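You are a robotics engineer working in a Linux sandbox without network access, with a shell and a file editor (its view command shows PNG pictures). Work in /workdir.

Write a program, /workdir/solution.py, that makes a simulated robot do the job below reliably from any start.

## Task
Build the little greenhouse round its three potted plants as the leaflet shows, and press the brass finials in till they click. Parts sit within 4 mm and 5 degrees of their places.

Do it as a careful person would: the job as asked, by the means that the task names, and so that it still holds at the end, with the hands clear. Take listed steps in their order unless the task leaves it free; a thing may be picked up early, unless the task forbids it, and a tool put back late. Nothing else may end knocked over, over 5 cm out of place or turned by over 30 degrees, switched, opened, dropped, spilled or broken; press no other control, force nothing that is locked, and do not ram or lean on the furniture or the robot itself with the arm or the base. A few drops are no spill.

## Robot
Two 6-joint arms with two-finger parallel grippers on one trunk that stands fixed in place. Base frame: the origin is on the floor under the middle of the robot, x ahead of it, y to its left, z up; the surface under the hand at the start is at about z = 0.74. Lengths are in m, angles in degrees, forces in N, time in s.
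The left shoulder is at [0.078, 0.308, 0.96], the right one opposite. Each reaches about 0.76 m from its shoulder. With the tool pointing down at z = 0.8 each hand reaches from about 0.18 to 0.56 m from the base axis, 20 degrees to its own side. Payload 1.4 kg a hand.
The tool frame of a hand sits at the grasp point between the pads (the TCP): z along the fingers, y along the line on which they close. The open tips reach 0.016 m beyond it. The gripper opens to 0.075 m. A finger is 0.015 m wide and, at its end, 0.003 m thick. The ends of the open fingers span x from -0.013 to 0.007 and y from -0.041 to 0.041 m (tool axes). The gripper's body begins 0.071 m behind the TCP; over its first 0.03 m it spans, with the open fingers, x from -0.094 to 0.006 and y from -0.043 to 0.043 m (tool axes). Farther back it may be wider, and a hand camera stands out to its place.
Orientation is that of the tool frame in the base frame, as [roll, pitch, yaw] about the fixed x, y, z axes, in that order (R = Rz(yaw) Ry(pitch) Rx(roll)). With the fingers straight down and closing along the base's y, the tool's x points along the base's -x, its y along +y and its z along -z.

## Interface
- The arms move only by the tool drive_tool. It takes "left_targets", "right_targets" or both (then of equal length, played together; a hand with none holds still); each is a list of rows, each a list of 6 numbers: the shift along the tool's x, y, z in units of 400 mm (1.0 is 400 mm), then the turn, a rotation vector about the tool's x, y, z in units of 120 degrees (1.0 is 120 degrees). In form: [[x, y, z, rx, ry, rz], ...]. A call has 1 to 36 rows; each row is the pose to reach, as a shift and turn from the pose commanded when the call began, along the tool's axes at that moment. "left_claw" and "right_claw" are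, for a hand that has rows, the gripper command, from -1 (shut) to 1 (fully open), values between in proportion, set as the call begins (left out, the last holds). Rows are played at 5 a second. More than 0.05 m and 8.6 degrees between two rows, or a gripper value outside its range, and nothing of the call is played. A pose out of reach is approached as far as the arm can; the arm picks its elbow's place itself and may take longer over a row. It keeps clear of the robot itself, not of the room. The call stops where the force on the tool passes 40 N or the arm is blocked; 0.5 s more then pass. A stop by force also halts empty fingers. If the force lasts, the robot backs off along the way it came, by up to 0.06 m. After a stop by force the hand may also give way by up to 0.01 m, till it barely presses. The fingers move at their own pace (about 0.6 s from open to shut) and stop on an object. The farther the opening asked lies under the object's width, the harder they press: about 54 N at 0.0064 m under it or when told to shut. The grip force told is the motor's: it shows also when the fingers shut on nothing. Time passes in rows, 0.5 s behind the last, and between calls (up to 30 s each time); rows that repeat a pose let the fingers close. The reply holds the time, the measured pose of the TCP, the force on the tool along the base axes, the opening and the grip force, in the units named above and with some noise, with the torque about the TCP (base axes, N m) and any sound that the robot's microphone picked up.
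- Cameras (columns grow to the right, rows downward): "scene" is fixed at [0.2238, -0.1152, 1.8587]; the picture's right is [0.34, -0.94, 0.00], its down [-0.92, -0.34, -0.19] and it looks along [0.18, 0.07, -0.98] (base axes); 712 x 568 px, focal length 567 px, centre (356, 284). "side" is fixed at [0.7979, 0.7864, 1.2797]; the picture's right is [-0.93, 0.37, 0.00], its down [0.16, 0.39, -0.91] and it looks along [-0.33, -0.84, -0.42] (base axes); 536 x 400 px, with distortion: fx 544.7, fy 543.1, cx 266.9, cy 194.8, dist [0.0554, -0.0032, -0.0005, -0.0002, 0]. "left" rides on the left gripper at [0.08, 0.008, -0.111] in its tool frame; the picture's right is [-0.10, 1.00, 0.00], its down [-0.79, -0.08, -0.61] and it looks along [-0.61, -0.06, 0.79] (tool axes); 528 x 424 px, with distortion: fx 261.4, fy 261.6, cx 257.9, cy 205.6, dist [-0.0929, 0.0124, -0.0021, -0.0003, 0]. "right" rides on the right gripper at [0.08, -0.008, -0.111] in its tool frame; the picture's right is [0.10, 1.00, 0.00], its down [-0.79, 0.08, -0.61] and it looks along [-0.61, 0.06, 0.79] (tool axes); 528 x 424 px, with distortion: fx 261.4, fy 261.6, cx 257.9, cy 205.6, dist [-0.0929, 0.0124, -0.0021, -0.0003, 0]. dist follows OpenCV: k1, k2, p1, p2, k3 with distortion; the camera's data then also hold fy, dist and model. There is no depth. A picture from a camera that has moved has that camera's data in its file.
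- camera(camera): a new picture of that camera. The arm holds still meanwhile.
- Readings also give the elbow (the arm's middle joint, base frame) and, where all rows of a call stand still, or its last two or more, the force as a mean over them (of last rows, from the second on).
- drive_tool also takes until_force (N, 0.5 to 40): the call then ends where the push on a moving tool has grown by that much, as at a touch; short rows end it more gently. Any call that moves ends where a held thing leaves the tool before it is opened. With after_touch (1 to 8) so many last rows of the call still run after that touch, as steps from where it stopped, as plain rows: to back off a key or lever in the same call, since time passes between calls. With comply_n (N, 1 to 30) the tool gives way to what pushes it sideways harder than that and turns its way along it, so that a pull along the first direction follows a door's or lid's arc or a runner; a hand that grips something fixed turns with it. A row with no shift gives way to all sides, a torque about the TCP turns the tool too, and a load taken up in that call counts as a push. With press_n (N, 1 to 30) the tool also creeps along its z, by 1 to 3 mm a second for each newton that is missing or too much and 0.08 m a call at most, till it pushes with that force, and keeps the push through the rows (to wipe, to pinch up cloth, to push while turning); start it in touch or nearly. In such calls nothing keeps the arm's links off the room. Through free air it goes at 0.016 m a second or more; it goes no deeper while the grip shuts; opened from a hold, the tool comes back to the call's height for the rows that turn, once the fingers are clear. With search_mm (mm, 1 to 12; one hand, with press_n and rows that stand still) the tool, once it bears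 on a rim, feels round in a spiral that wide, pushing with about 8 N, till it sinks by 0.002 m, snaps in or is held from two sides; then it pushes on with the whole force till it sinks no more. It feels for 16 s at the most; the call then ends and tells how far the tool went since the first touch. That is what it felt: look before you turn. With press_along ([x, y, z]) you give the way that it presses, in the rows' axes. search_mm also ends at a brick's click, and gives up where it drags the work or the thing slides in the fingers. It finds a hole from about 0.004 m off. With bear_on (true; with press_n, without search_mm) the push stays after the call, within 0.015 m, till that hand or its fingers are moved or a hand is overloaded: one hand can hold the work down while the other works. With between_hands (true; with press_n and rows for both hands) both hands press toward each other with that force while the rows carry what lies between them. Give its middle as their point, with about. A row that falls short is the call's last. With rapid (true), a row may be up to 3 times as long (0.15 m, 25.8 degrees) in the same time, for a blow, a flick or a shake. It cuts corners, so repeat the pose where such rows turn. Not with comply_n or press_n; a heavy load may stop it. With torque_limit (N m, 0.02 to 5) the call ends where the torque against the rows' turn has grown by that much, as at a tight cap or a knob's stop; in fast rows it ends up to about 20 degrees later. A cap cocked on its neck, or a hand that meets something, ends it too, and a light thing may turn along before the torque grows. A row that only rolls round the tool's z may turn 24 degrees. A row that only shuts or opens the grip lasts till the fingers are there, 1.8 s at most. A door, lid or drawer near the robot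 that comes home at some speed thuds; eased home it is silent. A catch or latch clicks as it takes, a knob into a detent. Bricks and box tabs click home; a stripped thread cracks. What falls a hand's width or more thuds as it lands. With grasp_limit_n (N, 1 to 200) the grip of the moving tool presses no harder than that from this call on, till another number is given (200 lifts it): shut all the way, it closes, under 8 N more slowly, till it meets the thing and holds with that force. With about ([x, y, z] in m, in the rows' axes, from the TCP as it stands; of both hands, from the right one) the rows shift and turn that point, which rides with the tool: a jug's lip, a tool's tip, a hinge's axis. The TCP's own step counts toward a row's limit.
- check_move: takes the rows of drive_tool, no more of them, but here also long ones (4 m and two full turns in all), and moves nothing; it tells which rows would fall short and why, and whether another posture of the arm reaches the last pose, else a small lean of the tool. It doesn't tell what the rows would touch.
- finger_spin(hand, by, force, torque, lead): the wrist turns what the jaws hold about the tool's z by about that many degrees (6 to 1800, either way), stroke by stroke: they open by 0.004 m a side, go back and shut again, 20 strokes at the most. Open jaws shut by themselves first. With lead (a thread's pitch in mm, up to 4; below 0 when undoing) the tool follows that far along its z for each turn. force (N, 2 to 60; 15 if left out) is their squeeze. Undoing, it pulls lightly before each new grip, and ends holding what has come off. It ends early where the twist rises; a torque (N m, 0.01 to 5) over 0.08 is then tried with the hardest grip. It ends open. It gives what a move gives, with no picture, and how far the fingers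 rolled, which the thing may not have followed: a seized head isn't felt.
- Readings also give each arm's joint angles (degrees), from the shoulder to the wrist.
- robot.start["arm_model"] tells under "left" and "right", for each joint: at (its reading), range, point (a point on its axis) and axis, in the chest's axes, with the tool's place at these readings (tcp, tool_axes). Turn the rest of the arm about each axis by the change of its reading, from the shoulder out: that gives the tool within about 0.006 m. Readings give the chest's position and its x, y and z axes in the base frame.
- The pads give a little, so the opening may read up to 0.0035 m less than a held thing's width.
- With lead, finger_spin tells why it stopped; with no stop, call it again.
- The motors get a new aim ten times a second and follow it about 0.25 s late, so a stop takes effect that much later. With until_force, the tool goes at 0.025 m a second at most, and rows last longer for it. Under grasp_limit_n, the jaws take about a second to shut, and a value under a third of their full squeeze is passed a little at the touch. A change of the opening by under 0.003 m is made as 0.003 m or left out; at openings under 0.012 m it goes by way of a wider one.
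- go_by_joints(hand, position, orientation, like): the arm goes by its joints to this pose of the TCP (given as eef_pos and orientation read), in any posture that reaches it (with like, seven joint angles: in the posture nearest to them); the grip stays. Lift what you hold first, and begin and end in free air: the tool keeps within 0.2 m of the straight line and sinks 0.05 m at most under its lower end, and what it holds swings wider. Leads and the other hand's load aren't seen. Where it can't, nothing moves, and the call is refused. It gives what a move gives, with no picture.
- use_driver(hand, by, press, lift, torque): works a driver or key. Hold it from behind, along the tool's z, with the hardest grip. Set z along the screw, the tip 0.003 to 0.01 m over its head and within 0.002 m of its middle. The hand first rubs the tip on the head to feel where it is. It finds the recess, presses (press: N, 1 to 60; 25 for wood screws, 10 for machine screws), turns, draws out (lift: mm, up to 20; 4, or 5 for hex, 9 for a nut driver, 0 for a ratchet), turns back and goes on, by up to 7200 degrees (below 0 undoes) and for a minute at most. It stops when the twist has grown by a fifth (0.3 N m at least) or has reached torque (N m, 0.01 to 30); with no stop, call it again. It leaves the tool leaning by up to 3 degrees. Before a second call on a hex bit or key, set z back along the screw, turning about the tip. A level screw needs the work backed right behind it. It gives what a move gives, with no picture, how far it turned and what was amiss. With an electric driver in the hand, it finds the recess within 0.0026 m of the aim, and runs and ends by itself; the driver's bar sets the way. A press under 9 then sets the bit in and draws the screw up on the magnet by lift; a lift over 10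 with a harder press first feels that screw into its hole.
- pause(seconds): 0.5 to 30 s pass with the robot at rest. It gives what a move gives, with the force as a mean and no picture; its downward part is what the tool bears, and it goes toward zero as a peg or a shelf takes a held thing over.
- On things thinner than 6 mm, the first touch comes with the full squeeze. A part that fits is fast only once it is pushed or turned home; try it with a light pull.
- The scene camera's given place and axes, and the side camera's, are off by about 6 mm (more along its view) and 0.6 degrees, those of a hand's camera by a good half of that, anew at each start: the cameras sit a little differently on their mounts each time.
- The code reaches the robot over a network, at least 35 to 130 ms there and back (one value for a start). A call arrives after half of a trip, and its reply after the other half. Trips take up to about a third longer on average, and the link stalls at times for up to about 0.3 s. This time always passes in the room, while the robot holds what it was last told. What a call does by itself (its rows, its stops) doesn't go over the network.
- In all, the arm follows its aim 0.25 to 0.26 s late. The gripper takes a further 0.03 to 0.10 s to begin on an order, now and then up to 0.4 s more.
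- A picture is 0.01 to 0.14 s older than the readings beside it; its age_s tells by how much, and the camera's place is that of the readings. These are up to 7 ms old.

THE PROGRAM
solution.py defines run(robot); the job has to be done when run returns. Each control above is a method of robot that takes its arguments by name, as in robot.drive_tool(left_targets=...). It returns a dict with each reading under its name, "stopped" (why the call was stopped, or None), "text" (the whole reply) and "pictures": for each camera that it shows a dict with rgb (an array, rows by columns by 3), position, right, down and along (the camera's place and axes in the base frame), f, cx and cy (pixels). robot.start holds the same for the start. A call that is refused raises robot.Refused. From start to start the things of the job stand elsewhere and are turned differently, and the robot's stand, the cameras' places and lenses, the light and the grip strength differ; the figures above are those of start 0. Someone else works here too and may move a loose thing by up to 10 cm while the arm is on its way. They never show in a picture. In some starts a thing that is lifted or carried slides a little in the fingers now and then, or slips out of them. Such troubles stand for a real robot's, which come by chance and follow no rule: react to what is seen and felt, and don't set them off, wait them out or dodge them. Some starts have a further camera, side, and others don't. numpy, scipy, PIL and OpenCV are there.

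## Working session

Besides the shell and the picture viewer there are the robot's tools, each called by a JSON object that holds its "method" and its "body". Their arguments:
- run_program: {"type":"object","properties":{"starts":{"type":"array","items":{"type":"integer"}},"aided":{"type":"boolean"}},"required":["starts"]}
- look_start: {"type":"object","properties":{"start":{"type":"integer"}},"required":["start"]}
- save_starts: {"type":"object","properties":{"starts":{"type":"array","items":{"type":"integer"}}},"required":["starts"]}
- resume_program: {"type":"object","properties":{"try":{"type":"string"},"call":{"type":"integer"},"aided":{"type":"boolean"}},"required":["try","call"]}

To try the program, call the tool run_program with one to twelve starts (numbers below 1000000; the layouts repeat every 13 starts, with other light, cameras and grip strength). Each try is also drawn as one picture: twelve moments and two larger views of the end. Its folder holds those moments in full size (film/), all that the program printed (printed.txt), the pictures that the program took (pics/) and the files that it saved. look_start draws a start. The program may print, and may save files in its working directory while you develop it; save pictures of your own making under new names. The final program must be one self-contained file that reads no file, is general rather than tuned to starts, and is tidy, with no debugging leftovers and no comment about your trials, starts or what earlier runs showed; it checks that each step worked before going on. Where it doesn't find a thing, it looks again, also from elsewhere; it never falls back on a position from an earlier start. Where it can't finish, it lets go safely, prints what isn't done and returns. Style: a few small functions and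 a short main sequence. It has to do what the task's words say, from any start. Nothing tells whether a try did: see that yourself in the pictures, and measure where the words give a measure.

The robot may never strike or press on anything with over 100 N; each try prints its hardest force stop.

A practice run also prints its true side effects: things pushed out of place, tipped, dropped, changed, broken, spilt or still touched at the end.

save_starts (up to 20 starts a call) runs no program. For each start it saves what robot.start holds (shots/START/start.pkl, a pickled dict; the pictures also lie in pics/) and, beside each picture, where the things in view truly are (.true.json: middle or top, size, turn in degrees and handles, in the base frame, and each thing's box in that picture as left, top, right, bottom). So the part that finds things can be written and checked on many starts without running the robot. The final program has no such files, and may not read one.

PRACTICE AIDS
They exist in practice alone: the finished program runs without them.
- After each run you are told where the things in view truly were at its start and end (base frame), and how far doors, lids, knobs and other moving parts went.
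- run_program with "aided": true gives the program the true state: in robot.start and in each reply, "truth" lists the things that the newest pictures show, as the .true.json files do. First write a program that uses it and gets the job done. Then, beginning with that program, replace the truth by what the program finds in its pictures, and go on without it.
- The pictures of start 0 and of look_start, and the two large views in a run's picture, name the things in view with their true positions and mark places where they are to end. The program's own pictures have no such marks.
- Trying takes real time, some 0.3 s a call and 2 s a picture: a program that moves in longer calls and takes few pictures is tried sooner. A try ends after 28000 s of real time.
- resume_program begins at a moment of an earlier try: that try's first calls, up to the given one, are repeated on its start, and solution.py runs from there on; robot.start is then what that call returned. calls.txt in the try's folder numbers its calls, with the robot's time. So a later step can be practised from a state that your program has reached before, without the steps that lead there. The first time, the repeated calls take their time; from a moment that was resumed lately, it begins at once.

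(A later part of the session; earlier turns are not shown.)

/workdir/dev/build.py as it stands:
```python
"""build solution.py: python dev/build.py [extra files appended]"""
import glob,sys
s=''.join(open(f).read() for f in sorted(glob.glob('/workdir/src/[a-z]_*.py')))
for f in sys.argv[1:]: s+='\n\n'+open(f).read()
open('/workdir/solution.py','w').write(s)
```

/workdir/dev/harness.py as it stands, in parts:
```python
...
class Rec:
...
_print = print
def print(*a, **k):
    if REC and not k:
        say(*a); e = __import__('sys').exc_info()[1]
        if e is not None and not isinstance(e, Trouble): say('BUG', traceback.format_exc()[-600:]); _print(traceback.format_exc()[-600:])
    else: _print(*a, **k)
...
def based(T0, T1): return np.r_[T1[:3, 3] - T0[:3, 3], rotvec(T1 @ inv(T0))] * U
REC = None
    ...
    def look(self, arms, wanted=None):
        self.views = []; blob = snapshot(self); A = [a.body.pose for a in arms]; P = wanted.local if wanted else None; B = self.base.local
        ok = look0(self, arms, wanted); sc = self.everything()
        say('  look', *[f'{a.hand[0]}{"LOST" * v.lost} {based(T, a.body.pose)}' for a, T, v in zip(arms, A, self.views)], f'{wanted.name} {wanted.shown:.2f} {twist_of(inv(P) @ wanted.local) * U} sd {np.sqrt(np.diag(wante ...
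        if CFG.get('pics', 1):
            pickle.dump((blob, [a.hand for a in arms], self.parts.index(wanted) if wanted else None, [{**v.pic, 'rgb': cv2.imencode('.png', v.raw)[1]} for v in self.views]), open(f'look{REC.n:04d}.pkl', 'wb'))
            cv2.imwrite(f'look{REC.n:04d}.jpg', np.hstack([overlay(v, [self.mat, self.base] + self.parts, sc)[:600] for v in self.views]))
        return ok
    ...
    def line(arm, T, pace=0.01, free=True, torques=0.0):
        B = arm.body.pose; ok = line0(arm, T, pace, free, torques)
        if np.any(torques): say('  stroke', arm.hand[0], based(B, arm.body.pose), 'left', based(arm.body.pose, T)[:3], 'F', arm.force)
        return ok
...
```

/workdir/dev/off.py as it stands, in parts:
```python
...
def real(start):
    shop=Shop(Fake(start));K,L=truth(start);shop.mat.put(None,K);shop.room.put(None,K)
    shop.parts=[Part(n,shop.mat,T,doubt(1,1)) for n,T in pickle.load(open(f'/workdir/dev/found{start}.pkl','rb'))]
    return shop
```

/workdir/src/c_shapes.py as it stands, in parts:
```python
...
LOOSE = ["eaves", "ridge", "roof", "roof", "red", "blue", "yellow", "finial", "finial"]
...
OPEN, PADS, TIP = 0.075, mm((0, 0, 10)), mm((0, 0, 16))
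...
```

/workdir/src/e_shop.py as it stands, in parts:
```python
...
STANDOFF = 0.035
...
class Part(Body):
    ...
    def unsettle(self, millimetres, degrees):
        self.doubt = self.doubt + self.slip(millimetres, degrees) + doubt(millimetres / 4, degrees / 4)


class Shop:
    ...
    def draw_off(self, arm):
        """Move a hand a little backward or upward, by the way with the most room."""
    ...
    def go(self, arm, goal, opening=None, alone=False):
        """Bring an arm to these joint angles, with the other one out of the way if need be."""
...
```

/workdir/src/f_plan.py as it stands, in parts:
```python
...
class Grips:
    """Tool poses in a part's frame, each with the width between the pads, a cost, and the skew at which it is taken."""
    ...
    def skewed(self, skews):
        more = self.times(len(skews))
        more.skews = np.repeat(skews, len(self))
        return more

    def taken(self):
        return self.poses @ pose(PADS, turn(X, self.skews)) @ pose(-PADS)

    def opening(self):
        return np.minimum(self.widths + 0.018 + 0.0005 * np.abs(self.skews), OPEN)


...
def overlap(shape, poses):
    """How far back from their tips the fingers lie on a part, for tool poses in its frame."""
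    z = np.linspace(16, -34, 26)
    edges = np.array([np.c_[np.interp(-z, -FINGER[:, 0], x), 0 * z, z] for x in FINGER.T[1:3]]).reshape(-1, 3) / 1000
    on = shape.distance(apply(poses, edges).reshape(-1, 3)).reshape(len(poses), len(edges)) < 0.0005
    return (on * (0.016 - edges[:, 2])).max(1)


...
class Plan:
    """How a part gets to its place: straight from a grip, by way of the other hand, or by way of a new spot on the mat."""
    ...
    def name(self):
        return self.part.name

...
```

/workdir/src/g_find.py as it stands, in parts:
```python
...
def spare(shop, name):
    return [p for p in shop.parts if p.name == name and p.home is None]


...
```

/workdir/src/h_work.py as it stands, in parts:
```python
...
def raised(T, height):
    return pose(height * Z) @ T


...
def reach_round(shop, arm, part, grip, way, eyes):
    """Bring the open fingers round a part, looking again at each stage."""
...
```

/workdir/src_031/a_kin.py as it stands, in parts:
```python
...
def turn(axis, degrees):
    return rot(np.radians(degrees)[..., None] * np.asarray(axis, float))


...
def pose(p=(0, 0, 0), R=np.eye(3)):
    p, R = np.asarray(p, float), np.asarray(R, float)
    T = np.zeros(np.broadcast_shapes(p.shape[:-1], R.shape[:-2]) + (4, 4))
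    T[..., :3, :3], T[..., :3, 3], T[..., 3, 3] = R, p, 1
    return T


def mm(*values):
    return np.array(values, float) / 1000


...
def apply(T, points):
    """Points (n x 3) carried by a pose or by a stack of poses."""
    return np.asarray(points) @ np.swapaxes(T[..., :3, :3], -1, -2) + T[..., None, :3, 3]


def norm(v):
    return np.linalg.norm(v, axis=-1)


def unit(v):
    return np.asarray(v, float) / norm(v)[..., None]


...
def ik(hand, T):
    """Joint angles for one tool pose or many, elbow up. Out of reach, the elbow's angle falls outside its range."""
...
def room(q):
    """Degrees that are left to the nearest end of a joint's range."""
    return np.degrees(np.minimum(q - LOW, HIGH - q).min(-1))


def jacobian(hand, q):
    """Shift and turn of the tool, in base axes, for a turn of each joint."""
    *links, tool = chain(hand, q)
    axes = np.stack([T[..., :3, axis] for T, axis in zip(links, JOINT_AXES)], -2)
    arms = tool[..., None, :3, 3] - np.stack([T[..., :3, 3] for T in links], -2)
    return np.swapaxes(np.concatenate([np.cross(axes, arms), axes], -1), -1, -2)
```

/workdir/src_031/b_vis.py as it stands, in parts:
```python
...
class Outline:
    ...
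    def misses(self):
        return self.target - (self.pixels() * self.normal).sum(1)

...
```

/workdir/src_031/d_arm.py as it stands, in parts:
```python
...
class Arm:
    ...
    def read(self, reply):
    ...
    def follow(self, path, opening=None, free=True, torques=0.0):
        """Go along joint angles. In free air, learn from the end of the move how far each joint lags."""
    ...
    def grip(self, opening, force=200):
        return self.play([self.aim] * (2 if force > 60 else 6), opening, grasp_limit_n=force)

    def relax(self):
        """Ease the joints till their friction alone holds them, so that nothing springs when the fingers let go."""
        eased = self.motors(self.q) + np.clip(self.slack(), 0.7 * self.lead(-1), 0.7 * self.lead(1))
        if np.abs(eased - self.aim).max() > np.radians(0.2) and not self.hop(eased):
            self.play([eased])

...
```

```bash
cd /workdir && cat > dev/x10.py <<'EOF'
arm=shop.arms[0]
def true_pane():
    r=REC.camera(camera='left');t=r['truth'];t=t['things'] if isinstance(t,dict) else t
    return np.array(max([x['centre'] for x in t if x['name']=='wide pane'],key=lambda c:c[0]))*1000
k=int(round(shop.mat.pose[1,3]*20+2.3))
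TR={0:[(45,88,8,1),(45,88,16,1),(45,95,8,1),(60,88,8,1),(30,88,8,1),(45,92,10,1)],
    1:[(45,88,8,-1),(45,95,8,-1),(30,88,8,-1),(45,88,5,1),(45,88,25,1),(45,88,10,1)],
    2:[(45,88,8,1),(45,88,16,1),(45,95,8,1),(60,88,8,1),(45,99,8,1),(45,88,10,1)],
    3:[(30,88,8,1),(30,95,8,1),(15,88,8,1),(45,88,8,1),(45,88,16,1),(45,95,10,1)]}[k]
for n_,(tilt,z,force,flare) in enumerate(TR):
  try:
    part=max(spare(shop,'wide'),key=lambda p:p.local[0,3]);plan=Plan(shop,part,np.eye(4),.1);opts=[]
    for y in (0,12,24):
        R=turn(X,-float(tilt))@np.c_[np.cross(flare*X,-Z),flare*X,-Z]
        g=Grips((pose(mm(0,y,z),R)@pose(mm(0,0,-8)))[None],np.array([.003]),np.zeros(1)).skewed(np.arange(-36,37,2))
        T=part.pose@g.taken();room_=np.minimum(arm.room(arm.ik(T)),arm.room(arm.ik(pose(.035*Z)@T)))
        opts+=[(abs(g.skews[i]),y,g[i]) for i in np.flatnonzero(room_>9)]
    if not opts: _print('none',tilt,z,flare);continue
    _,y,g=min(opts,key=lambda o:o[:2]);way=unit(Z-(part.pose@g.poses[0])[:3,2])
    shop.go(arm,arm.ik(pose((STANDOFF+.005)*way)@part.pose@g.taken()[0]),g.opening()[0]+.004);shop.look([arm],part)
    reach_round(shop,arm,part,g,way,[arm]);start=arm.body.pose;p0=true_pane();arm.grip(0.,force)
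    gf=lambda:REC.log[-1][3]["left_grasp_force"]
    s=f'T t{tilt} z{z} F{force} fl{flare} sk{g.skews[0]} y{y} lev{overlap(part.shape,g.poses)[0]*1000:.0f} op{arm.opening*1000:.1f} f{gf():.0f} d{based(start,arm.body.pose)[:3]} p{true_pane()-p0}'
    extra=np.zeros(6);last=n_==len(TR)-1
    for h in (0,3,6,9,12,15,18,22,30,40)[:10 if last else 5]:
        q=arm.ik(raised(start,h/1000))
        for it in range(5):
            arm.follow(q[None],free=False,torques=extra)
            miss=arm.misses(raised(start,h/1000),PADS)[0]
            extra=extra+.8*arm.STIFFNESS*np.clip(q-arm.q,-.02,.02)
            if norm(miss)<.002: break
        p=true_pane()-p0;d=based(start,arm.body.pose);W=np.linalg.lstsq(jacobian('left',q).T,extra,rcond=.02)[0]
        s+=f'\n     h{h} n{it+1} hand {d[0]:.0f},{d[1]:.0f},{d[2]:.0f} W{W[0]:.0f},{W[1]:.0f},{W[2]:.0f} op{arm.opening*1000:.1f} f{gf():.0f} pane {p[0]:.0f},{p[1]:.0f},{p[2]:.0f}'
        if arm.opening<.0015 or norm(miss)>.006: break
    if last:
        arm.grip(0.);arm.line(raised(start,.05));s+=f'\n  end op{arm.opening*1000:.1f} pane {true_pane()-p0}';_print(s,flush=True);break
    _print(s,flush=True)
    if arm.opening>.0015: arm.line(start,.004,free=False,torques=extra*.6)
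    arm.grip(g.opening()[0]+.004);arm.relax();shop.draw_off(arm);part.unsettle(3,3)
  except Trouble as e: _print('trouble',e)
EOF
echo '{"extra":"/workdir/dev/x10.py","pics":0}' > dev/cfg.json; python dev/build.py dev/harness.py
```

```text
(no output)
```

{"method": "run_program", "body": {"starts": [0,7,51,3], "aided": true}}

```text
start 0: the program ran to its end; ended at 323 s after 278 calls; force stops 0; side effects: none; picture: runs/034_start0/film.png
truly, at the start (base frame, m): small aloe pot middle [0.428, -0.05, 0.778], turned -70.0 degrees; small moss pot middle [0.546, 0.198, 0.778], turned 32.0 degrees; small houseleek pot middle [0.428, -0.193, 0.778], turned -149.0 degrees; corner post middle [0.66, 0.25, 0.816], turned -90.0 degrees; corner post middle [0.6, 0.25, 0.816], turned -90.0 degrees; corner post middle [0.54, 0.25, 0.816], turned -90.0 degrees; corner post middle [0.48, 0.25, 0.816], turned -90.0 degrees; wide pane middle [0.67, 0.11, 0.798], turned -90.0 degrees; narrow pane middle [0.566, 0.11, 0.798], turned -90.0 degrees; wide pane middle [0.618, 0.11, 0.798], turned -90.0 degrees; narrow pane middle [0.514, 0.11, 0.798], turned -90.0 degrees; eaves frame middle [0.625, -0.37, 0.755], turned -90.0 degrees; ridge bar middle [0.447, -0.475, 0.758], turned 0.0 degrees; gable middle [0.455, 0.11, 0.776], turned -90.0 degrees; roof pane middle [0.495, -0.34, 0.758], turned -90.0 degrees; gable middle [0.395, 0.11, 0.776], turned -90.0 degrees
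truly, at the end (base frame, m): small aloe pot middle [0.428, -0.05, 0.778], turned -70.0 degrees; small moss pot middle [0.546, 0.198, 0.778], turned 32.0 degrees; small houseleek pot middle [0.428, -0.193, 0.778], turned -149.0 degrees; corner post middle [0.661, 0.249, 0.816], turned -90.0 degrees; corner post middle [0.6, 0.25, 0.816], turned -90.0 degrees; corner post middle [0.54, 0.25, 0.816], turned -90.0 degrees; corner post middle [0.48, 0.25, 0.816], turned -90.0 degrees; wide pane middle [0.677, 0.106, 0.766], turned -83.0 degrees; narrow pane middle [0.566, 0.11, 0.798], turned -90.0 degrees; wide pane middle [0.616, 0.11, 0.799], turned -90.0 degrees; narrow pane middle [0.514, 0.11, 0.798], turned -90.0 degrees; eaves frame middle [0.625, -0.37, 0.755], turned -90.0 degrees; ridge bar middle [0.447, -0.475, 0.758], turned 0.0 degrees; gable middle [0.455, 0.11, 0.776], turned -90.0 degrees; roof pane middle [0.495, -0.34, 0.758], turned -90.0 degrees; gable middle [0.395, 0.11, 0.776], turned -90.0 degrees
 blocked; the commanded pose is now the measured one None
T t45 z95 F8 fl1 sk-20 y0 lev18 op8.6 f27 d[ 0.5 -0.4 -0.8] p[0. 0. 0.]
     h0 n4 hand -1,0,0 W-20,1,-4 op8.4 f25 pane -1,0,1
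     h3 n5 hand -2,0,-1 W0,-2,0 op8.4 f26 pane -1,-1,1
     h6 n5 hand -3,-0,0 W-1,-2,3 op8.0 f24 pane -2,-2,1
T t60 z88 F8 fl1 sk-14 y0 lev40 op9.0 f20 d[ 0.3 -0.1  0.5] p[-1.  0.  1.]
     h0 n4 hand -0,-1,1 W12,-1,1 op8.6 f19 pane -2,0,1
     h3 n2 hand 0,-0,2 W-17,-2,-2 op8.8 f20 pane -2,0,1
     h6 n4 hand 0,1,5 W-2,-1,-0 op8.8 f20 pane -2,0,2
     h9 n5 hand -0,-0,5 W-20,-1,1 op8.6 f18 pane -2,0,3
     h12 n5 hand 0,1,12 W-58,-2,-2 op8.4 f11 pane -2,0,6
trouble the wide is out of reach
[250] REPLY drive_tool stopped in row 3 (left hand): the arm was blocked; the commanded pose is now the measured one None
[252] REPLY drive_tool stopped in row 4 (left hand): the arm was blocked; the commanded pose is now the measured one None
[254] REPLY drive_tool stopped in row 3 (left hand): the arm was blocked; the commanded pose is now the measured one None
[258] REPLY drive_tool stopped in row 3 (left hand): the arm was blocked; the commanded pose is now the measured one None
[260] REPLY drive_tool stopped in row 3 (left hand): the arm was blocked; the commanded pose is now the measured one None
[266] REPLY drive_tool stopped in row 2 (left hand): the arm was blocked; the commanded pose is now the measured one None
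[268] REPLY drive_tool stopped in row 4 (left hand): the arm was blocked; the commanded pose is now the measured one None
[270] REPLY drive_tool stopped in row 4 (left hand): the arm was blocked; the commanded pose is now the measured one None
[272] REPLY drive_tool stopped in row 4 (left hand): the arm was blocked; the commanded pose is now the measured one None
[276] REPLY drive_tool stopped in row 6 (left hand): the held thing left the tool; the commanded pose is now the measured one None
T t45 z92 F10 fl1 sk-24 y0 lev22 op8.0 f24 d[-3.5 -1.4  1.9] p[-3.  0.  0.]
     h0 n5 hand 0,-1,1 W-16,1,-5 op8.6 f28 pane -1,-1,-1
     h3 n4 hand -0,-0,2 W-9,1,-4 op8.4 f26 pane -2,-1,-1
     h6 n4 hand -0,-0,5 W0,-1,-2 op8.4 f25 pane -2,-1,0
     h9 n5 hand -2,0,5 W6,-1,0 op8.0 f24 pane -2,0,1
     h12 n5 hand -1,1,8 W14,-3,4 op8.0 f25 pane -2,0,3
     h15 n4 hand 1,1,15 W-15,2,-0 op8.4 f26 pane -1,-1,9
     h18 n4 hand -0,-0,16 W-3,-0,2 op8.0 f24 pane -1,-1,10
     h22 n5 hand -3,1,16 W-3,-0,6 op7.6 f22 pane -3,-1,11
  end op0.0 pane [  5.   1. -33.]
[278] END 0 t=323 real=370

start 7: the program ran to its end; ended at 211 s after 163 calls; force stops 0; side effects: none; picture: runs/034_start7/film.png
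truly, at the start (base frame, m): small aloe pot middle [0.346, -0.104, 0.778], turned 27.0 degrees; small moss pot middle [0.37, 0.023, 0.778], turned -115.0 degrees; small houseleek pot middle [0.452, -0.066, 0.778], turned 154.0 degrees; corner post middle [0.66, 0.3, 0.816], turned -90.0 degrees; corner post middle [0.6, 0.3, 0.816], turned -90.0 degrees; corner post middle [0.54, 0.3, 0.816], turned -90.0 degrees; corner post middle [0.48, 0.3, 0.816], turned -90.0 degrees; wide pane middle [0.67, 0.16, 0.798], turned -90.0 degrees; narrow pane middle [0.566, 0.16, 0.798], turned -90.0 degrees; wide pane middle [0.618, 0.16, 0.798], turned -90.0 degrees; narrow pane middle [0.514, 0.16, 0.798], turned -90.0 degrees; eaves frame middle [0.652, -0.376, 0.755], turned 93.0 degrees; ridge bar middle [0.447, -0.425, 0.758], turned 0.0 degrees; gable middle [0.455, 0.16, 0.776], turned -90.0 degrees; roof pane middle [0.526, -0.219, 0.758], turned 173.0 degrees; gable middle [0.395, 0.16, 0.776], turned -90.0 degrees
truly, at the end (base frame, m): small aloe pot middle [0.346, -0.104, 0.778], turned 27.0 degrees; small moss pot middle [0.37, 0.023, 0.778], turned -115.0 degrees; small houseleek pot middle [0.429, -0.018, 0.778], turned -179.0 degrees; corner post middle [0.661, 0.3, 0.816], turned -91.0 degrees; corner post middle [0.594, 0.306, 0.821], turned -91.0 degrees; corner post middle [0.541, 0.3, 0.816], turned -90.0 degrees; corner post middle [0.481, 0.3, 0.816], turned -90.0 degrees; wide pane middle [0.668, 0.159, 0.798], turned -90.0 degrees; narrow pane middle [0.567, 0.16, 0.798], turned -90.0 degrees; wide pane middle [0.618, 0.157, 0.798], turned -90.0 degrees; narrow pane middle [0.515, 0.16, 0.798], turned -90.0 degrees; eaves frame middle [0.652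, -0.376, 0.755], turned 93.0 degrees; ridge bar middle [0.447, -0.425, 0.758], turned 0.0 degrees; gable middle [0.456, 0.16, 0.776], turned -90.0 degrees; roof pane middle [0.526, -0.219, 0.758], turned 173.0 degrees; gable middle [0.396, 0.16, 0.776], turned -90.0 degrees
trouble the fingers do not get round the wide
trouble the fingers do not get round the wide
trouble the fingers do not get round the wide
trouble the fingers do not get round the wide
[158] REPLY drive_tool stopped in row 2 (left hand): the arm was blocked (hand on something outside); the commanded pose is now the measured one None
trouble the fingers do not get round the wide
trouble the wide is out of reach
[163] END 0 t=211 real=250

start 51: the program ran to its end; ended at 232 s after 202 calls; force stops 0; side effects: none; picture: runs/034_start51/film.png
truly, at the start (base frame, m): small aloe pot middle [0.415, -0.11, 0.778], turned -131.0 degrees; small moss pot middle [0.414, 0.098, 0.778], turned -69.0 degrees; small houseleek pot middle [0.326, -0.069, 0.769], turned -41.0 degrees; corner post middle [0.66, 0.35, 0.816], turned -90.0 degrees; corner post middle [0.6, 0.35, 0.816], turned -90.0 degrees; corner post middle [0.54, 0.35, 0.816], turned -90.0 degrees; corner post middle [0.48, 0.35, 0.816], turned -90.0 degrees; wide pane middle [0.67, 0.21, 0.798], turned -90.0 degrees; narrow pane middle [0.566, 0.21, 0.798], turned -90.0 degrees; wide pane middle [0.618, 0.21, 0.798], turned -90.0 degrees; narrow pane middle [0.514, 0.21, 0.798], turned -90.0 degrees; eaves frame middle [0.621, -0.232, 0.755], turned 80.0 degrees; ridge bar middle [0.429, -0.38, 0.758], turned -18.0 degrees; gable middle [0.455, 0.21, 0.776], turned -90.0 degrees; roof pane middle [0.483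, -0.245, 0.758], turned 94.0 degrees; gable middle [0.395, 0.21, 0.776], turned -90.0 degrees
truly, at the end (base frame, m): small aloe pot middle [0.415, -0.11, 0.778], turned -131.0 degrees; small moss pot middle [0.414, 0.098, 0.778], turned -69.0 degrees; small houseleek pot middle [0.326, -0.069, 0.769], turned -41.0 degrees; corner post middle [0.66, 0.35, 0.816], turned -90.0 degrees; corner post middle [0.599, 0.35, 0.816], turned -90.0 degrees; corner post middle [0.54, 0.35, 0.816], turned -90.0 degrees; corner post middle [0.48, 0.35, 0.816], turned -90.0 degrees; wide pane middle [0.67, 0.206, 0.798], turned -90.0 degrees; narrow pane middle [0.566, 0.21, 0.798], turned -90.0 degrees; wide pane middle [0.616, 0.21, 0.799], turned -90.0 degrees; narrow pane middle [0.514, 0.21, 0.798], turned -90.0 degrees; eaves frame middle [0.621, -0.232, 0.755], turned 80.0 degrees; ridge bar middle [0.429, -0.38, 0.758], turned -18.0 degrees; gable middle [0.455, 0.21, 0.776], turned -90.0 degrees; roof pane middle [0.483, -0.245, 0.758], turned 94.0 degrees; gable middle [0.395, 0.21, 0.776], turned -90.0 degrees
T t45 z88 F8 fl1 sk-24 y0 lev28 op13.1 f6 d[-0.2 -0.1 -0.5] p[-1.  0.  1.]
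     h0 n1 hand 0,0,0 W-2,-0,-0 op13.1 f6 pane -1,0,1
     h3 n5 hand -2,0,1 W-19,-2,-3 op12.2 f8 pane -2,0,1
     h6 n5 hand -1,0,2 W-24,-3,-0 op12.2 f9 pane -2,0,2
     h9 n5 hand -1,-0,4 W-33,-3,3 op12.2 f8 pane -2,0,3
     h12 n1 hand -1,0,11 W-21,-2,4 op11.8 f8 pane -2,0,8
T t45 z88 F16 fl1 sk-24 y0 lev28 op13.4 f12 d[-0.1  0.2 -0.3] p[-1. -1. -1.]
     h0 n1 hand 1,-1,0 W2,-0,0 op13.4 f12 pane -1,-1,0
     h3 n2 hand 0,0,1 W1,-0,1 op13.1 f12 pane -1,-1,0
     h6 n5 hand -1,1,6 W-20,-1,-0 op11.8 f11 pane -1,-1,1
     h9 n5 hand -1,1,7 W-14,-2,1 op11.8 f11 pane -1,-1,2
     h12 n5 hand -2,0,8 W-5,-2,5 op11.5 f10 pane -2,-2,3
trouble the wide is out of reach
[161] REPLY drive_tool stopped in row 1 (left hand): the held thing left the tool; the commanded pose is now the measured one None
T t60 z88 F8 fl1 sk-22 y0 lev40 op16.0 f6 d[ 0.8  0.6 -0.1] p[-1.  0.  1.]
     h0 n1 hand 0,-1,0 W22,4,2 op15.0 f8 pane -1,0,0
     h3 n5 hand 0,1,2 W23,3,3 op15.4 f8 pane -2,0,1
     h6 n5 hand -1,1,3 W23,4,5 op15.0 f7 pane -2,-1,2
     h9 n5 hand 1,-0,14 W25,4,1 op0.0 f42 pane -2,-1,1
[188] REPLY drive_tool stopped in row 2 (left hand): the held thing left the tool; the commanded pose is now the measured one None
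T t45 z99 F8 fl1 sk-24 y0 lev12 op8.3 f10 d[-0.1 -0.2 -0.1] p[0. 0. 0.]
     h0 n1 hand 0,-0,0 W1,0,0 op8.3 f10 pane 0,0,0
     h3 n5 hand -1,1,3 W3,-0,0 op0.0 f4 pane 4,0,0
trouble the wide no longer shows
[202] END 0 t=232 real=249

start 3: the program ran to its end; ended at 179 s after 142 calls; force stops 0; side effects: none; picture: runs/034_start3/film.png
truly, at the start (base frame, m): small aloe pot middle [0.325, -0.042, 0.769], turned 122.0 degrees; small moss pot middle [0.35, 0.262, 0.778], turned -89.0 degrees; small houseleek pot middle [0.405, -0.034, 0.778], turned 113.0 degrees; corner post middle [0.66, 0.4, 0.816], turned -90.0 degrees; corner post middle [0.6, 0.4, 0.816], turned -90.0 degrees; corner post middle [0.54, 0.4, 0.816], turned -90.0 degrees; corner post middle [0.48, 0.4, 0.816], turned -90.0 degrees; wide pane middle [0.67, 0.26, 0.798], turned -90.0 degrees; narrow pane middle [0.566, 0.26, 0.798], turned -90.0 degrees; wide pane middle [0.618, 0.26, 0.798], turned -90.0 degrees; narrow pane middle [0.514, 0.26, 0.798], turned -90.0 degrees; eaves frame middle [0.637, -0.274, 0.755], turned 3.0 degrees; ridge bar middle [0.42, -0.321, 0.758], turned -3.0 degrees; gable middle [0.455, 0.26, 0.776], turned -90.0 degrees; roof pane middle [0.495, -0.19, 0.758], turned -90.0 degrees; gable middle [0.395, 0.26, 0.776], turned -90.0 degrees
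truly, at the end (base frame, m): small aloe pot middle [0.325, -0.042, 0.769], turned 122.0 degrees; small moss pot middle [0.35, 0.262, 0.778], turned -89.0 degrees; small houseleek pot middle [0.405, -0.034, 0.778], turned 113.0 degrees; corner post middle [0.66, 0.4, 0.816], turned -90.0 degrees; corner post middle [0.6, 0.4, 0.816], turned -90.0 degrees; corner post middle [0.54, 0.4, 0.816], turned -90.0 degrees; corner post middle [0.48, 0.4, 0.816], turned -90.0 degrees; wide pane middle [0.693, 0.261, 0.763], turned -91.0 degrees; narrow pane middle [0.566, 0.26, 0.798], turned -90.0 degrees; wide pane middle [0.618, 0.26, 0.798], turned -90.0 degrees; narrow pane middle [0.514, 0.26, 0.798], turned -90.0 degrees; eaves frame middle [0.637, -0.274, 0.755], turned 3.0 degrees; ridge bar middle [0.42, -0.321, 0.758], turned -3.0 degrees; gable middle [0.455, 0.26, 0.776], turned -90.0 degrees; roof pane middle [0.495, -0.19, 0.758], turned -90.0 degrees; gable middle [0.395, 0.26, 0.776], turned -90.0 degrees
[68] REPLY drive_tool stopped in row 2 (left hand): the arm was blocked; the commanded pose is now the measured one None
T t30 z88 F8 fl1 sk-24 y0 lev24 op11.2 f6 d[ 0.   0.2 -0. ] p[-1.  0.  1.]
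     h0 n1 hand 0,0,0 W-2,-0,-0 op11.2 f6 pane -1,0,1
     h3 n5 hand -3,0,1 W-11,-2,-2 op9.4 f20 pane -3,0,1
     h6 n5 hand -5,0,1 W-11,-2,-0 op9.0 f19 pane -3,0,2
trouble the wide is out of reach
[116] REPLY drive_tool stopped in row 2 (left hand): the held thing left the tool; the commanded pose is now the measured one None
[117] REPLY go_by_joints stopped (left hand): the held thing left the tool; the commanded pose is now the measured one None
T t15 z88 F8 fl1 sk-28 y0 lev20 op10.4 f9 d[-2.6  0.8 -0.8] p[ 0.  0. -1.]
     h0 n5 hand -2,0,-1 W-7,0,-3 op10.4 f9 pane 0,0,-1
     h3 n5 hand -1,-0,1 W-7,0,-1 op10.4 f9 pane 0,-1,0
     h6 n5 hand -1,-1,6 W50,-2,12 op10.4 f8 pane 0,-1,3
     h9 n3 hand -1,-0,11 W47,-2,11 op10.4 f8 pane 0,-2,9
     h12 n5 hand -0,-0,13 W-25,2,-6 op0.0 f40 pane 21,1,-36
trouble the wide no longer shows
trouble the wide no longer shows
trouble the wide no longer shows
[142] END 0 t=179 real=170
```

```bash
cd /workdir && cat src/g_find.py dev/off.py
```

```text
# ---------------------------------------------------------------- finding the kit and its loose parts

def camera_pose(picture):
    return pose(picture["position"], np.array([picture["right"], picture["down"], picture["along"]]).T)


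def level_grid(low, high, height, grain):
    x, y = np.meshgrid(*(np.arange(a, b + grain / 2, grain) for a, b in zip(low, high)), indexing="ij")
    return np.stack([x, y, np.full(x.shape, height)], -1)


def from_above(bodies, reach, grain):
    """The height and material of some bodies, seen from straight above on a square grid."""
    half = np.ceil(reach / grain) * grain
    grid = level_grid((-half, -half), (half, half), 0.0, grain)
    depth, material, _ = cast(bodies, 20 * Z, unit(grid.reshape(-1, 3) - 20 * Z))
    return 20 - depth.reshape(grid.shape[:2]), material.reshape(grid.shape[:2])


def scene_view(shop):
    return View(shop.picture("scene"), shop.overhead)


def find_kit(shop, picture):
    """Place the mat, and the scene camera with it. False if the picture does not bear it out."""
    shop.overhead = Body("scene camera")
    shop.overhead.put(None, camera_pose(picture), doubt((6, 6, 10), 0.6))
    view, grid = View(picture, shop.overhead), level_grid((-0.1, -0.9), (1.2, 0.9), MAT_TOP, 0.004)
    tone = sample(view.tones, view.project(grid))
    green = np.clip((-0.12 - tone[..., 1]) / 0.1, 0, 1).astype(np.float32)
    found = []
    for yaw in range(-12, 13, 3):
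        shop.mat.put(None, pose(R=turn(Z, yaw)))
        material = from_above([shop.mat, shop.base], 0.48, 0.004)[1]
        mat = (material == MATERIAL["mat"]).astype(np.float32)
        score = cv2.filter2D(green, -1, 2 * mat - cv2.dilate(mat, np.ones((35, 35))), borderType=cv2.BORDER_CONSTANT)
        found.append((score.max(), yaw, grid.reshape(-1, 3)[score.argmax()]))
    _, yaw, middle = max(found, key=lambda f: f[0])
    shop.mat.put(None, pose(middle, turn(Z, yaw)), doubt((15, 15, 0.3), (0.02, 0.02, 3)))
    shop.room.put(None, shop.mat.pose)
    shop.parts = [Part(name, shop.mat, pose(place), doubt(0.8, 0.8)) for name, place in RACKED]
    for reaches in ((6.0, 4.0), (3.0, 2.0)):
        lines = outlines([view], [shop.mat, shop.base] + shop.parts, shop.everything())
        fine_fit([shop.mat, shop.overhead], lines, reaches)
        shop.room.put(None, shop.mat.pose)
    return support([o for o in lines if o.body is shop.base]) > 0.4


def lying(shape, x, y, R):
    """The pose of a part that lies in this attitude with its middle over a point, and the doubt about it."""
    corners = (shape.corners - shape.middle) @ R.T + (x, y, 0)
    under = corners[corners[:, 2] < corners[:, 2].min() + 0.002]
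    inside = [(mm(180, 400) - np.abs(p[..., :2] - mm(-35, 0))).min(-1) for p in (np.array([x, y]), under)]
    height, unsure = (0, 0.5) if inside[0] > 0.003 else (-TABLE_DEPTH, 0.5) if inside[1].max() < -0.003 else (-TABLE_DEPTH / 2, 4)
    axes = np.kron(np.eye(2), R.T)
    spread = doubt((3, 3, unsure), (2 * unsure, 2 * unsure, np.degrees(0.005 / norm(shape.high - shape.low))))
    return pose((x, y, height - corners[:, 2].min()), R) @ pose(-shape.middle), axes @ spread @ axes.T


def evidence(shop, view, grid, materials):
    """For some materials, how much more the picture looks like them than like the bare mat or table, from 0 to 1."""
    origin, points = view.eye.pose[:3, 3], apply(shop.mat.pose, grid)
    uv = view.project(points)
    coarse = points[::2, ::2]
    behind = cast(shop.everything(), origin, unit(coarse.reshape(-1, 3) - origin))[1].reshape(coarse.shape[:2])
    behind = np.kron(behind, np.ones((2, 2), int))[:len(grid), :grid.shape[1]]
    behind[~view.inside(uv) | (apply(inv(view.eye.pose), points)[..., 2] < 0)] = MATERIAL["clutter"]
    tone = sample(view.tones, uv)
    mat, table = behind == MATERIAL["mat"], np.isin(behind, (MATERIAL["table"], MATERIAL["unknown"]))
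    usual = [np.median(tone[ground], 0) if ground.sum() > 200 else TONES[MATERIAL[name]]
             for ground, name in ((mat, "mat"), (behind == MATERIAL["table"], "table"))]
    near = [cv2.dilate(ground.astype(np.uint8), np.ones((5, 5))) > 0 for ground in (mat, table)]
    bare = np.min([np.where(n, norm(tone - colour), 9) for n, colour in zip(near, usual)], 0)
    free = cv2.erode((mat | table).astype(np.uint8), np.ones((2, 2)))
    tone = tone - usual[0] + TONES[MATERIAL["mat"]]
    return {m: (free * bare / (bare + norm(tone - TONES[m]) + 0.03)).astype(np.float32) for m in materials}


def candidates(shop, view, name, R, count):
    """The places where a part in this attitude looks most likely from above, as (score, x, y, attitude)."""
    kind, grain = KINDS[name], 0.002
    reach = norm(kind.shape.high - kind.shape.middle) + 0.008
    height, material = from_above([Body(name, kind.shape, None, lying(kind.shape, 0, 0, R)[0])], reach, grain / 2)
    there = np.isfinite(height).astype(np.uint8)
    ring = cv2.dilate(there, np.ones((13, 13))) - cv2.dilate(there, np.ones((5, 5)))
    sizes = {m: np.sqrt(np.sum(material == m)) for m in np.unique(material[there > 0])}
    stencils = {m: 4 * ((material == m) / size ** 2 - ring / ring.sum()) * size / sum(sizes.values()) for m, size in sizes.items()}
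    grid = level_grid(mm(-300, -460), mm(260, 560), np.median(height[there > 0]) - 0.008 * (name in POTS), grain)
    likely = evidence(shop, view, grid, sizes)
    yaws = np.arange(0, 360 / len(kind.turns) if R[2, 2] > 0.99 else 360, np.degrees(0.004 / reach))
    scores = np.zeros((len(yaws),) + grid.shape[:2], np.float32)
    for (i, yaw), m in itertools.product(enumerate(yaws), sizes):
        spin = cv2.getRotationMatrix2D((len(there) // 2,) * 2, yaw, 1)
        stencil = cv2.warpAffine(cv2.GaussianBlur(stencils[m], (3, 3), 0), spin, there.shape)[::2, ::2]
        scores[i] += cv2.filter2D(likely[m], -1, stencil, borderType=cv2.BORDER_CONSTANT)
    best, yaw, found = scores.max(0), yaws[scores.argmax(0)], []
    best[shop.room.shape.distance(grid.reshape(-1, 3) * (1, 1, 0)).reshape(best.shape) < 0] = 0
    for _ in range(count):
        i = np.unravel_index(best.argmax(), best.shape)
        found.append((best[i], *grid[i][:2], turn(Z, yaw[i]) @ R))
        best[norm(grid - grid[i]) < 0.015] = 0
    return found


def sightings(shop, view, name):
    """Parts of this name that a view may show, lying about or standing in a berth, each with its merit."""
    kind, close, found = KINDS[name], view.eye is not shop.overhead, []
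    guesses = [(score, Part(name, shop.mat, *lying(kind.shape, x, y, attitude))) for R in kind.rests[:1 + close]
               for score, x, y, attitude in candidates(shop, view, name, R, 5)]
    guesses += [(None, Part(name, parent, place, doubt(1.5, 1.5))) for what, parent, place in shop.berths if what == name and close]
    for score, part in guesses:
        if score is None and part.parent is shop.mat and outlines([view], [part], shop.everything() + [part], 2):
            shop.make_out(part, [view], shop.everything() + [part])
        lines = outlines([view], [part], shop.everything() + [part], 2)
        if lines and sum(norm(part.middle() - place) < 0.012 for place in 2 * [p.middle() for p in shop.parts] + shop.mirages) < 2:
            fine_fit([part], lines, (2.5, 2.0))
            part.put(part.parent, part.local, part.doubt)
            borne, others = support(lines), [body for body in shop.standing() if body is not shop.room]
            part.plain = 0 if close else borne
            if score is None:
                found.append((2.5 * (borne - 0.45), part))
            elif borne > 0.5 * close and clearance(carried(pose(0.005 * Z) @ part.pose, kind.balls)[None], others)[0] > -0.005:
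                found.append((score * (0.4 + borne), part))
    return found


def search(shop, view, least):
    """Add to the known parts the missing ones that a view shows, the plainest first. Gives them with their merits."""
    names, found = missing(shop), []
    while names:
        rivals = set(names) & set(POTS) if names[0] in POTS else names[:1]
        merit, part = max([s for name in sorted(rivals) for s in sightings(shop, view, name)], key=lambda s: s[0], default=(0, None))
        if merit > least:
            shop.parts.append(part)
            found.append((merit, part))
            names.remove(part.name)
        else:
            names = [name for name in names if name not in rivals]
    return found


def fit_mount(shop, arm):
    """Find how a hand's camera sits from where it sees the fingers."""
    shots = []
    for opening in (OPEN, 0.02):
        arm.grip(opening)
        shots.append((shop.view(arm), hand_bodies(arm.opening)))
    for _, (palm, *_) in shots:
        palm.put(None, arm.body.pose)
    arm.eye.put(arm.body, MOUNTS[arm.hand], doubt(2.5, 0.25))
    for reaches in ((7.0, 4.0), (3.0, 2.0)):
        fine_fit([arm.eye], [o for view, hand in shots for o in outlines([view], hand[1:], hand)], reaches)


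def get_bearings(shop, arm):
    """Learn an arm's errors by looking at the kit from a few sides."""
    for i, middle in enumerate([mm(-20, 60 * SIDE[arm.hand], 20), mm(-90, 200, 20), mm(-40, 0, 20)]):
        shop.watch(arm, apply(shop.mat.pose, middle + mm((-90, -120, 0), (90, 120, 0), (-90, 120, 0), (90, -120, 0))), near=0.3 - 0.03 * i)
        if i == 0:
            fit_mount(shop, arm)
        shop.look([arm])
    shop.park(arm)


def spare(shop, name):
    return [p for p in shop.parts if p.name == name and p.home is None]


def missing(shop):
    return list((Counter(LOOSE + [name for name, _ in RACKED]) - Counter(p.name for p in shop.parts)).elements())


def peer(shop, spot):
    """Search round a spot of the mat with a hand camera."""
    points = apply(shop.mat.pose, spot + np.c_[0.08 * SQUARE, np.zeros(4)])
    for arm in shop.arms[::1 if points[:, 1].mean() > 0 else -1]:
        if missing(shop) and shop.watch(arm, points, near=0.22, steep=0.9):
            shop.look([arm])
            return search(shop, shop.view(arm), 0.25)


def follow_leads(shop):
    while shop.leads:
        peer(shop, shop.leads.pop())


def take_stock(shop, needed):
    """See from overhead that the spare parts lie where they did, and look for the missing ones: where they were last
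    known to be, from overhead, and at last all over the mat."""
    follow_leads(shop)
    shop.clear_away()
    view = scene_view(shop)
    for body, reach in ((shop.mat, 20), (shop.base, 10)):
        refind(body, [b for b in [shop.mat, shop.base] + shop.parts if b.hangs_on(body)], [view], shop.everything(), sliding(reach))
    for part in [p for p in shop.parts if p.name in LOOSE and p.home is None]:
        before, part.plain = part.plain, support(outlines([view], [part], shop.everything(), 2))
        if part.plain < 0.75 * before - 0.15:
            shop.forget(part)
    for merit, part in search(shop, view, 0.1):
        if merit < 0.3:
            shop.forget(part)
    follow_leads(shop)
    if missing(shop) != shop.given_up or not spare(shop, needed):
        for y, x in itertools.product((420, 270, 120, -30, -180, -330), (-180, 10)):
            peer(shop, mm(x, y, 0))
        shop.mirages = [] if missing(shop) else shop.mirages
    shop.given_up = missing(shop)


def survey(shop):
    for arm in shop.arms:
        arm.sync()
        arm.travel(np.array([arm.q, shop.resting(arm)]))
    if not any(find_kit(shop, shop.picture("scene")) for _ in range(3)):
        raise Trouble("the kit is not in sight")
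    search(shop, scene_view(shop), 0.3)
    for arm in shop.arms:
        get_bearings(shop, arm)
"""offline shop from saved starts"""
import time,sys,pickle,json,glob
for f in sorted(glob.glob('/workdir/src/[a-h]_*.py')): exec(compile(open(f).read(),f,'exec'))
np.set_printoptions(precision=2,suppress=True,linewidth=200)
NAMES={'corner post':'post','wide pane':'wide','narrow pane':'narrow','gable':'gable','eaves frame':'eaves','ridge bar':'ridge','roof pane':'roof','small aloe pot':'blue','small moss pot':'red','small houseleek pot':'yellow'}
def truth(start):
    T={}
    for f in glob.glob(f'/workdir/shots/{start%13}/pics/*.true.json'):
        for t in json.load(open(f))['things']: T[(t['name'],tuple(t['centre']))]=t
    w=max(t['centre'] for t in T.values() if t['name']=='wide pane')
    K=pose((w[0]-.11,w[1]-.225,.749))
    return K,[(NAMES[t['name']],inv(K)@pose((*t['centre'][:2],t['foot_top_z'][0]),turn(Z,t['yaw']+90.))) for t in T.values()]
class Fake:
    def __init__(s,start): s.start=pickle.load(open(f'/workdir/shots/{start%13}/start.pkl','rb'))
def offline(start):
    shop=Shop(Fake(start));K,L=truth(start);shop.mat.put(None,K);shop.room.put(None,K)
    shop.parts=[Part(n,shop.mat,pose(p),doubt(.5,.5)) for n,p in RACKED]+[Part(n,shop.mat,T,doubt(1,1)) for n,T in L if n in LOOSE]
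    rng=np.random.default_rng(start)
    for n in ('roof','roof','finial','finial')[sum(p.name=='roof' for p in shop.parts):]:
        while 1:
            T=pose((rng.uniform(-.22,.1),rng.uniform(-.35,.35),.006*(n=='finial')),turn(Z,rng.uniform(0,360))@(turn(Y,90.) if n=='finial' else np.eye(3)))
            if clearance(carried(pose(.012*Z)@K@T,KINDS[n].balls)[None],shop.standing())[0]>.008:break
        shop.parts.append(Part(n,shop.mat,T,doubt(1,1)))
    return shop
def overlay(view,bodies,scene,s=2):
    im=cv2.resize(np.clip(view.rgb[...,::-1],0,255).astype(np.uint8),None,fx=s,fy=s,interpolation=cv2.INTER_CUBIC)
    for o in outlines([view],bodies,scene,3/s*1.5):
        for u in o.pixels(): cv2.circle(im,tuple(((u+.5)*s*16-8).astype(int)),8,(255,0,255),-1,cv2.LINE_AA,4)
    return im
def parked(start):
    L=pickle.load(open(f'/workdir/runs/009_start{start}/log.pkl','rb'));shop=Shop(Fake(start))
    for a in shop.arms: a.reading=a.aim=L[a.hand,0.075][2];a.update()
    return shop,L
def real(start):
    shop=Shop(Fake(start));K,L=truth(start);shop.mat.put(None,K);shop.room.put(None,K)
    shop.parts=[Part(n,shop.mat,T,doubt(1,1)) for n,T in pickle.load(open(f'/workdir/dev/found{start}.pkl','rb'))]
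    return shop
```

```bash
cd /workdir && cat > dev/q1.py <<'EOF'
exec(open('/workdir/dev/off.py').read())
for s in range(12):
    shop=real(s)
    print(s,(shop.mat.pose[:2,3]*1000).round(),[(p.name[:3],*(apply(p.local,p.shape.middle)[0]*1000).round().astype(int).tolist()) for p in shop.parts if p.name=='finial' or (p.name in LOOSE and apply(p.local,p.shape.corners)[:,0].min()<-.21)])
EOF
python dev/q1.py; for r in 032_start51 032_start47 032_start42 032_start39 031_start27; do echo $r; grep -h "search" runs/$r/log.txt | grep -o "('finial', [^)]*)" | head -8 | tr '\n' ' '; echo; done
```

```text
0 [ 560. -115.] [('roo', -208, -215, 9), ('fin', -80, 331, 6), ('fin', -200, 252, 6)]
1 [460. -15.] [('red', -200, 96, 30), ('fin', -198, 289, 6), ('fin', -17, 323, 6)]
2 [ 510. -115.] [('rid', -234, -179, 0), ('yel', -213, -31, 26), ('fin', -175, 452, -3), ('fin', -243, 294, -3)]
3 [560.  35.] [('rid', -140, -356, 9), ('blu', -235, -78, 21), ('red', -211, 226, 30), ('fin', -122, 326, 6), ('fin', -18, 150, 6)]
4 [460. -65.] [('roo', -201, -243, 9), ('red', -235, -31, 21), ('yel', -212, 176, 29), ('fin', -166, 116, 6)]
5 [510. -15.] [('roo', -217, -219, 5), ('red', -237, 384, 21), ('fin', -185, 116, 6), ('fin', -208, 312, 6)]
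6 [560. -15.] [('yel', -232, 0, 25), ('fin', 2, 326, 6), ('fin', -150, 106, 6)]
7 [560. -65.] [('red', -191, 88, 30), ('blu', -214, -39, 27), ('fin', -126, 103, 6), ('fin', -232, 199, -3)]
8 [510. -65.] [('roo', -184, -251, 9), ('blu', -234, 30, 25), ('fin', -159, 331, 6)]
9 [460.  35.] [('red', -213, -102, 25), ('blu', -189, 61, 30), ('fin', -195, 169, 6), ('fin', -197, 262, 6)]
10 [560.  35.] [('red', -211, 187, 30), ('fin', -119, 399, 2), ('fin', -256, 382, -3)]
11 [510.  35.] [('rid', -174, -349, 9), ('red', -213, 190, 26), ('blu', -205, -103, 30), ('fin', -78, 159, 6), ('fin', -197, 57, 6)]
032_start51
('finial', 0.5, [-79.0, 345.0, 6.0]) ('finial', 0.21, [-219.0, 207.0, -3.0]) ('finial', 0.21, [-219.0, 207.0, -3.0]) ('finial', 0.2, [-219.0, 207.0, -3.0]) ('finial', 0.11, [46.0, -101.0, 6.0]) ('finial', 0.11, [40.0, -111.0, 6.0]) ('finial', 0.14, [-5.0, 237.0, 6.0]) ('finial', 0.16, [-5.0, 225.0, 6.0]) 
032_start47
('finial', 0.43, [-150.0, 345.0, 6.0]) ('finial', 0.25, [-222.0, 204.0, -3.0]) ('finial', 0.24, [-222.0, 204.0, -3.0]) ('finial', 0.24, [-222.0, 204.0, -3.0]) ('finial', 0.19, [-265.0, 535.0, -3.0]) ('finial', 0.21, [-265.0, 535.0, -3.0]) ('finial', 0.14, [-7.0, 217.0, 6.0]) ('finial', 0.14, [-7.0, 217.0, 6.0]) 
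032_start42
('finial', 0.53, [-112.0, 313.0, 6.0]) ('finial', 0.53, [-5.0, 161.0, 6.0]) 
032_start39
('finial', 0.38, [-215.0, 243.0, 6.0]) ('finial', 0.35, [-64.0, 335.0, 6.0]) 
031_start27
('finial', 0.46, [-180.0, 288.0, 6.0]) ('finial', 0.45, [-18.0, 338.0, 6.0]) ('finial', 0.55, [-142.0, -74.0, 6.0]) 
```

```bash
cd /workdir && cat dev/p5.py dev/p3.py; grep -h "move_base\|take wide\|take narrow\|hand_over\|set_in_place" runs/031_start27/log.txt | sed -n 1,60p | cut -c1-140 | grep -n "wide\|narrow\|move_base\|hand_over"
```

```text
exec(open('/workdir/dev/off.py').read())
def move_base(shop,stance): shop.base.local=stance
for start in map(int,sys.argv[1:]):
    try: shop=real(start)
    except: shop=offline(start)
    s=f'S{start} {shop.mat.pose[:2,3]}';t0=time.time()
    for name,place,depth in STEPS:
        res=[];some=[p for p in shop.parts if p.name==name and p.home is None]
        if name in STANCES and not any(p.name==name and p.home is not None for p in shop.parts):
            take_stance(shop,name,place,depth/1000);s+=f' [Y{np.degrees(rotvec(shop.base.local)[2]):.0f}]'
        for part in some:
            plan=Plan(shop,part,place,depth/1000)
            c,_,*g=plan.first_grip()
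            if np.isfinite(c): res.append((c,part,plan,g))
        if not some: s+=f' | MISSING {name}';continue
        if not res: s+=f' | FAIL {name} {part.local[:2,3]*1000}';part=some[0]
        else:
            c,part,plan,(arm,g,way)=min(res,key=lambda r:r[0]);t=f' | {name[:3]} {c:.1f}{arm.hand[0]} t{np.degrees(np.arccos(np.clip(-(part.pose@g.poses[0])[2,2],-1,1))):.0f}'+f' sk{g.skews[0]:.0f} y{g.poses[0][1,3]*1000:.0f}'*bool(g.skews[0]);c0=c
            for k in range(4):
                c,what,how=plan.onward(arm,g)[0];t+=f' >{what} {c:.1f}'
                if what!='pass':break
                arm,g=shop.other(arm),how
            if what=='place': t+=f' drop{how[1]*1000:.0f}'*bool(how[1])
            if c0>5.5 or k or what!='place': s+=t
        part.put(shop.base,place,doubt(.5,.5));part.home=place
    print(s,f'({time.time()-t0:.0f}s)',flush=True)
exec(open('/workdir/dev/off.py').read())
ST=eval(sys.argv[1])
for start in map(int,sys.argv[2:]):
  for dx,dy,yaw in ST:
    shop=offline(start);s=f'S{start} {shop.mat.pose[:2,3]} {dx},{dy},{yaw}:';t0=time.time()
    shop.base.put(shop.mat,pose(mm(dx,dy,0),turn(Z,float(yaw))))
    for i,(name,place,depth) in enumerate(STEPS[:9]):
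        some=[p for p in shop.parts if p.name==name and p.home is None];part=some[-1]
        if i in (7,8):
            plan=Plan(shop,part,place,depth/1000)
            c,_,*g=plan.first_grip()
            if np.isfinite(c):
                arm,g,way=g;s+=f' | {c:.1f} sk{g.skews[0]:.0f} t{np.degrees(np.arccos(np.clip(-g.poses[0][2,2],-1,1))):.0f} lev{overlap(part.shape,g.poses)[0]*1000:.0f} y{g.poses[0][1,3]*1000:.0f}'
                c,what,how=plan.onward(arm,g)[0];s+=f' {what} {c:.1f}'
                if what=='place':
                    T=shop.base.pose@how[0]@g.poses[0];q=np.degrees(arm.ik(np.array([pose((depth/1000+.007)*Z)@T,pose(how[1]*Z)@T])))
                    s+=f' b{q[0,2]+76:.0f},{q[1,2]+76:.0f} w{q[0,4]:.0f} d{how[1]*1000:.0f}'
                    sw=Grips(np.array([g.poses[0]@pose(mm(0,0,10),turn(Y,a))@pose(mm(0,0,-10)) for a in (-5.,5.)]),np.repeat(g.widths,2),np.zeros(2))
                    s+=f' swing {plan.placing(arm,sw)[0].round(1)}'
            else: s+=' | inf'
        part.put(shop.base,place,doubt(.5,.5));part.home=place
    print(s,f'{time.time()-t0:.0f}s',flush=True)
10:[386] move_base (([-20.,   0.,  18.]),)
13:[593] move_base (([0., 0., 0.]),)
```

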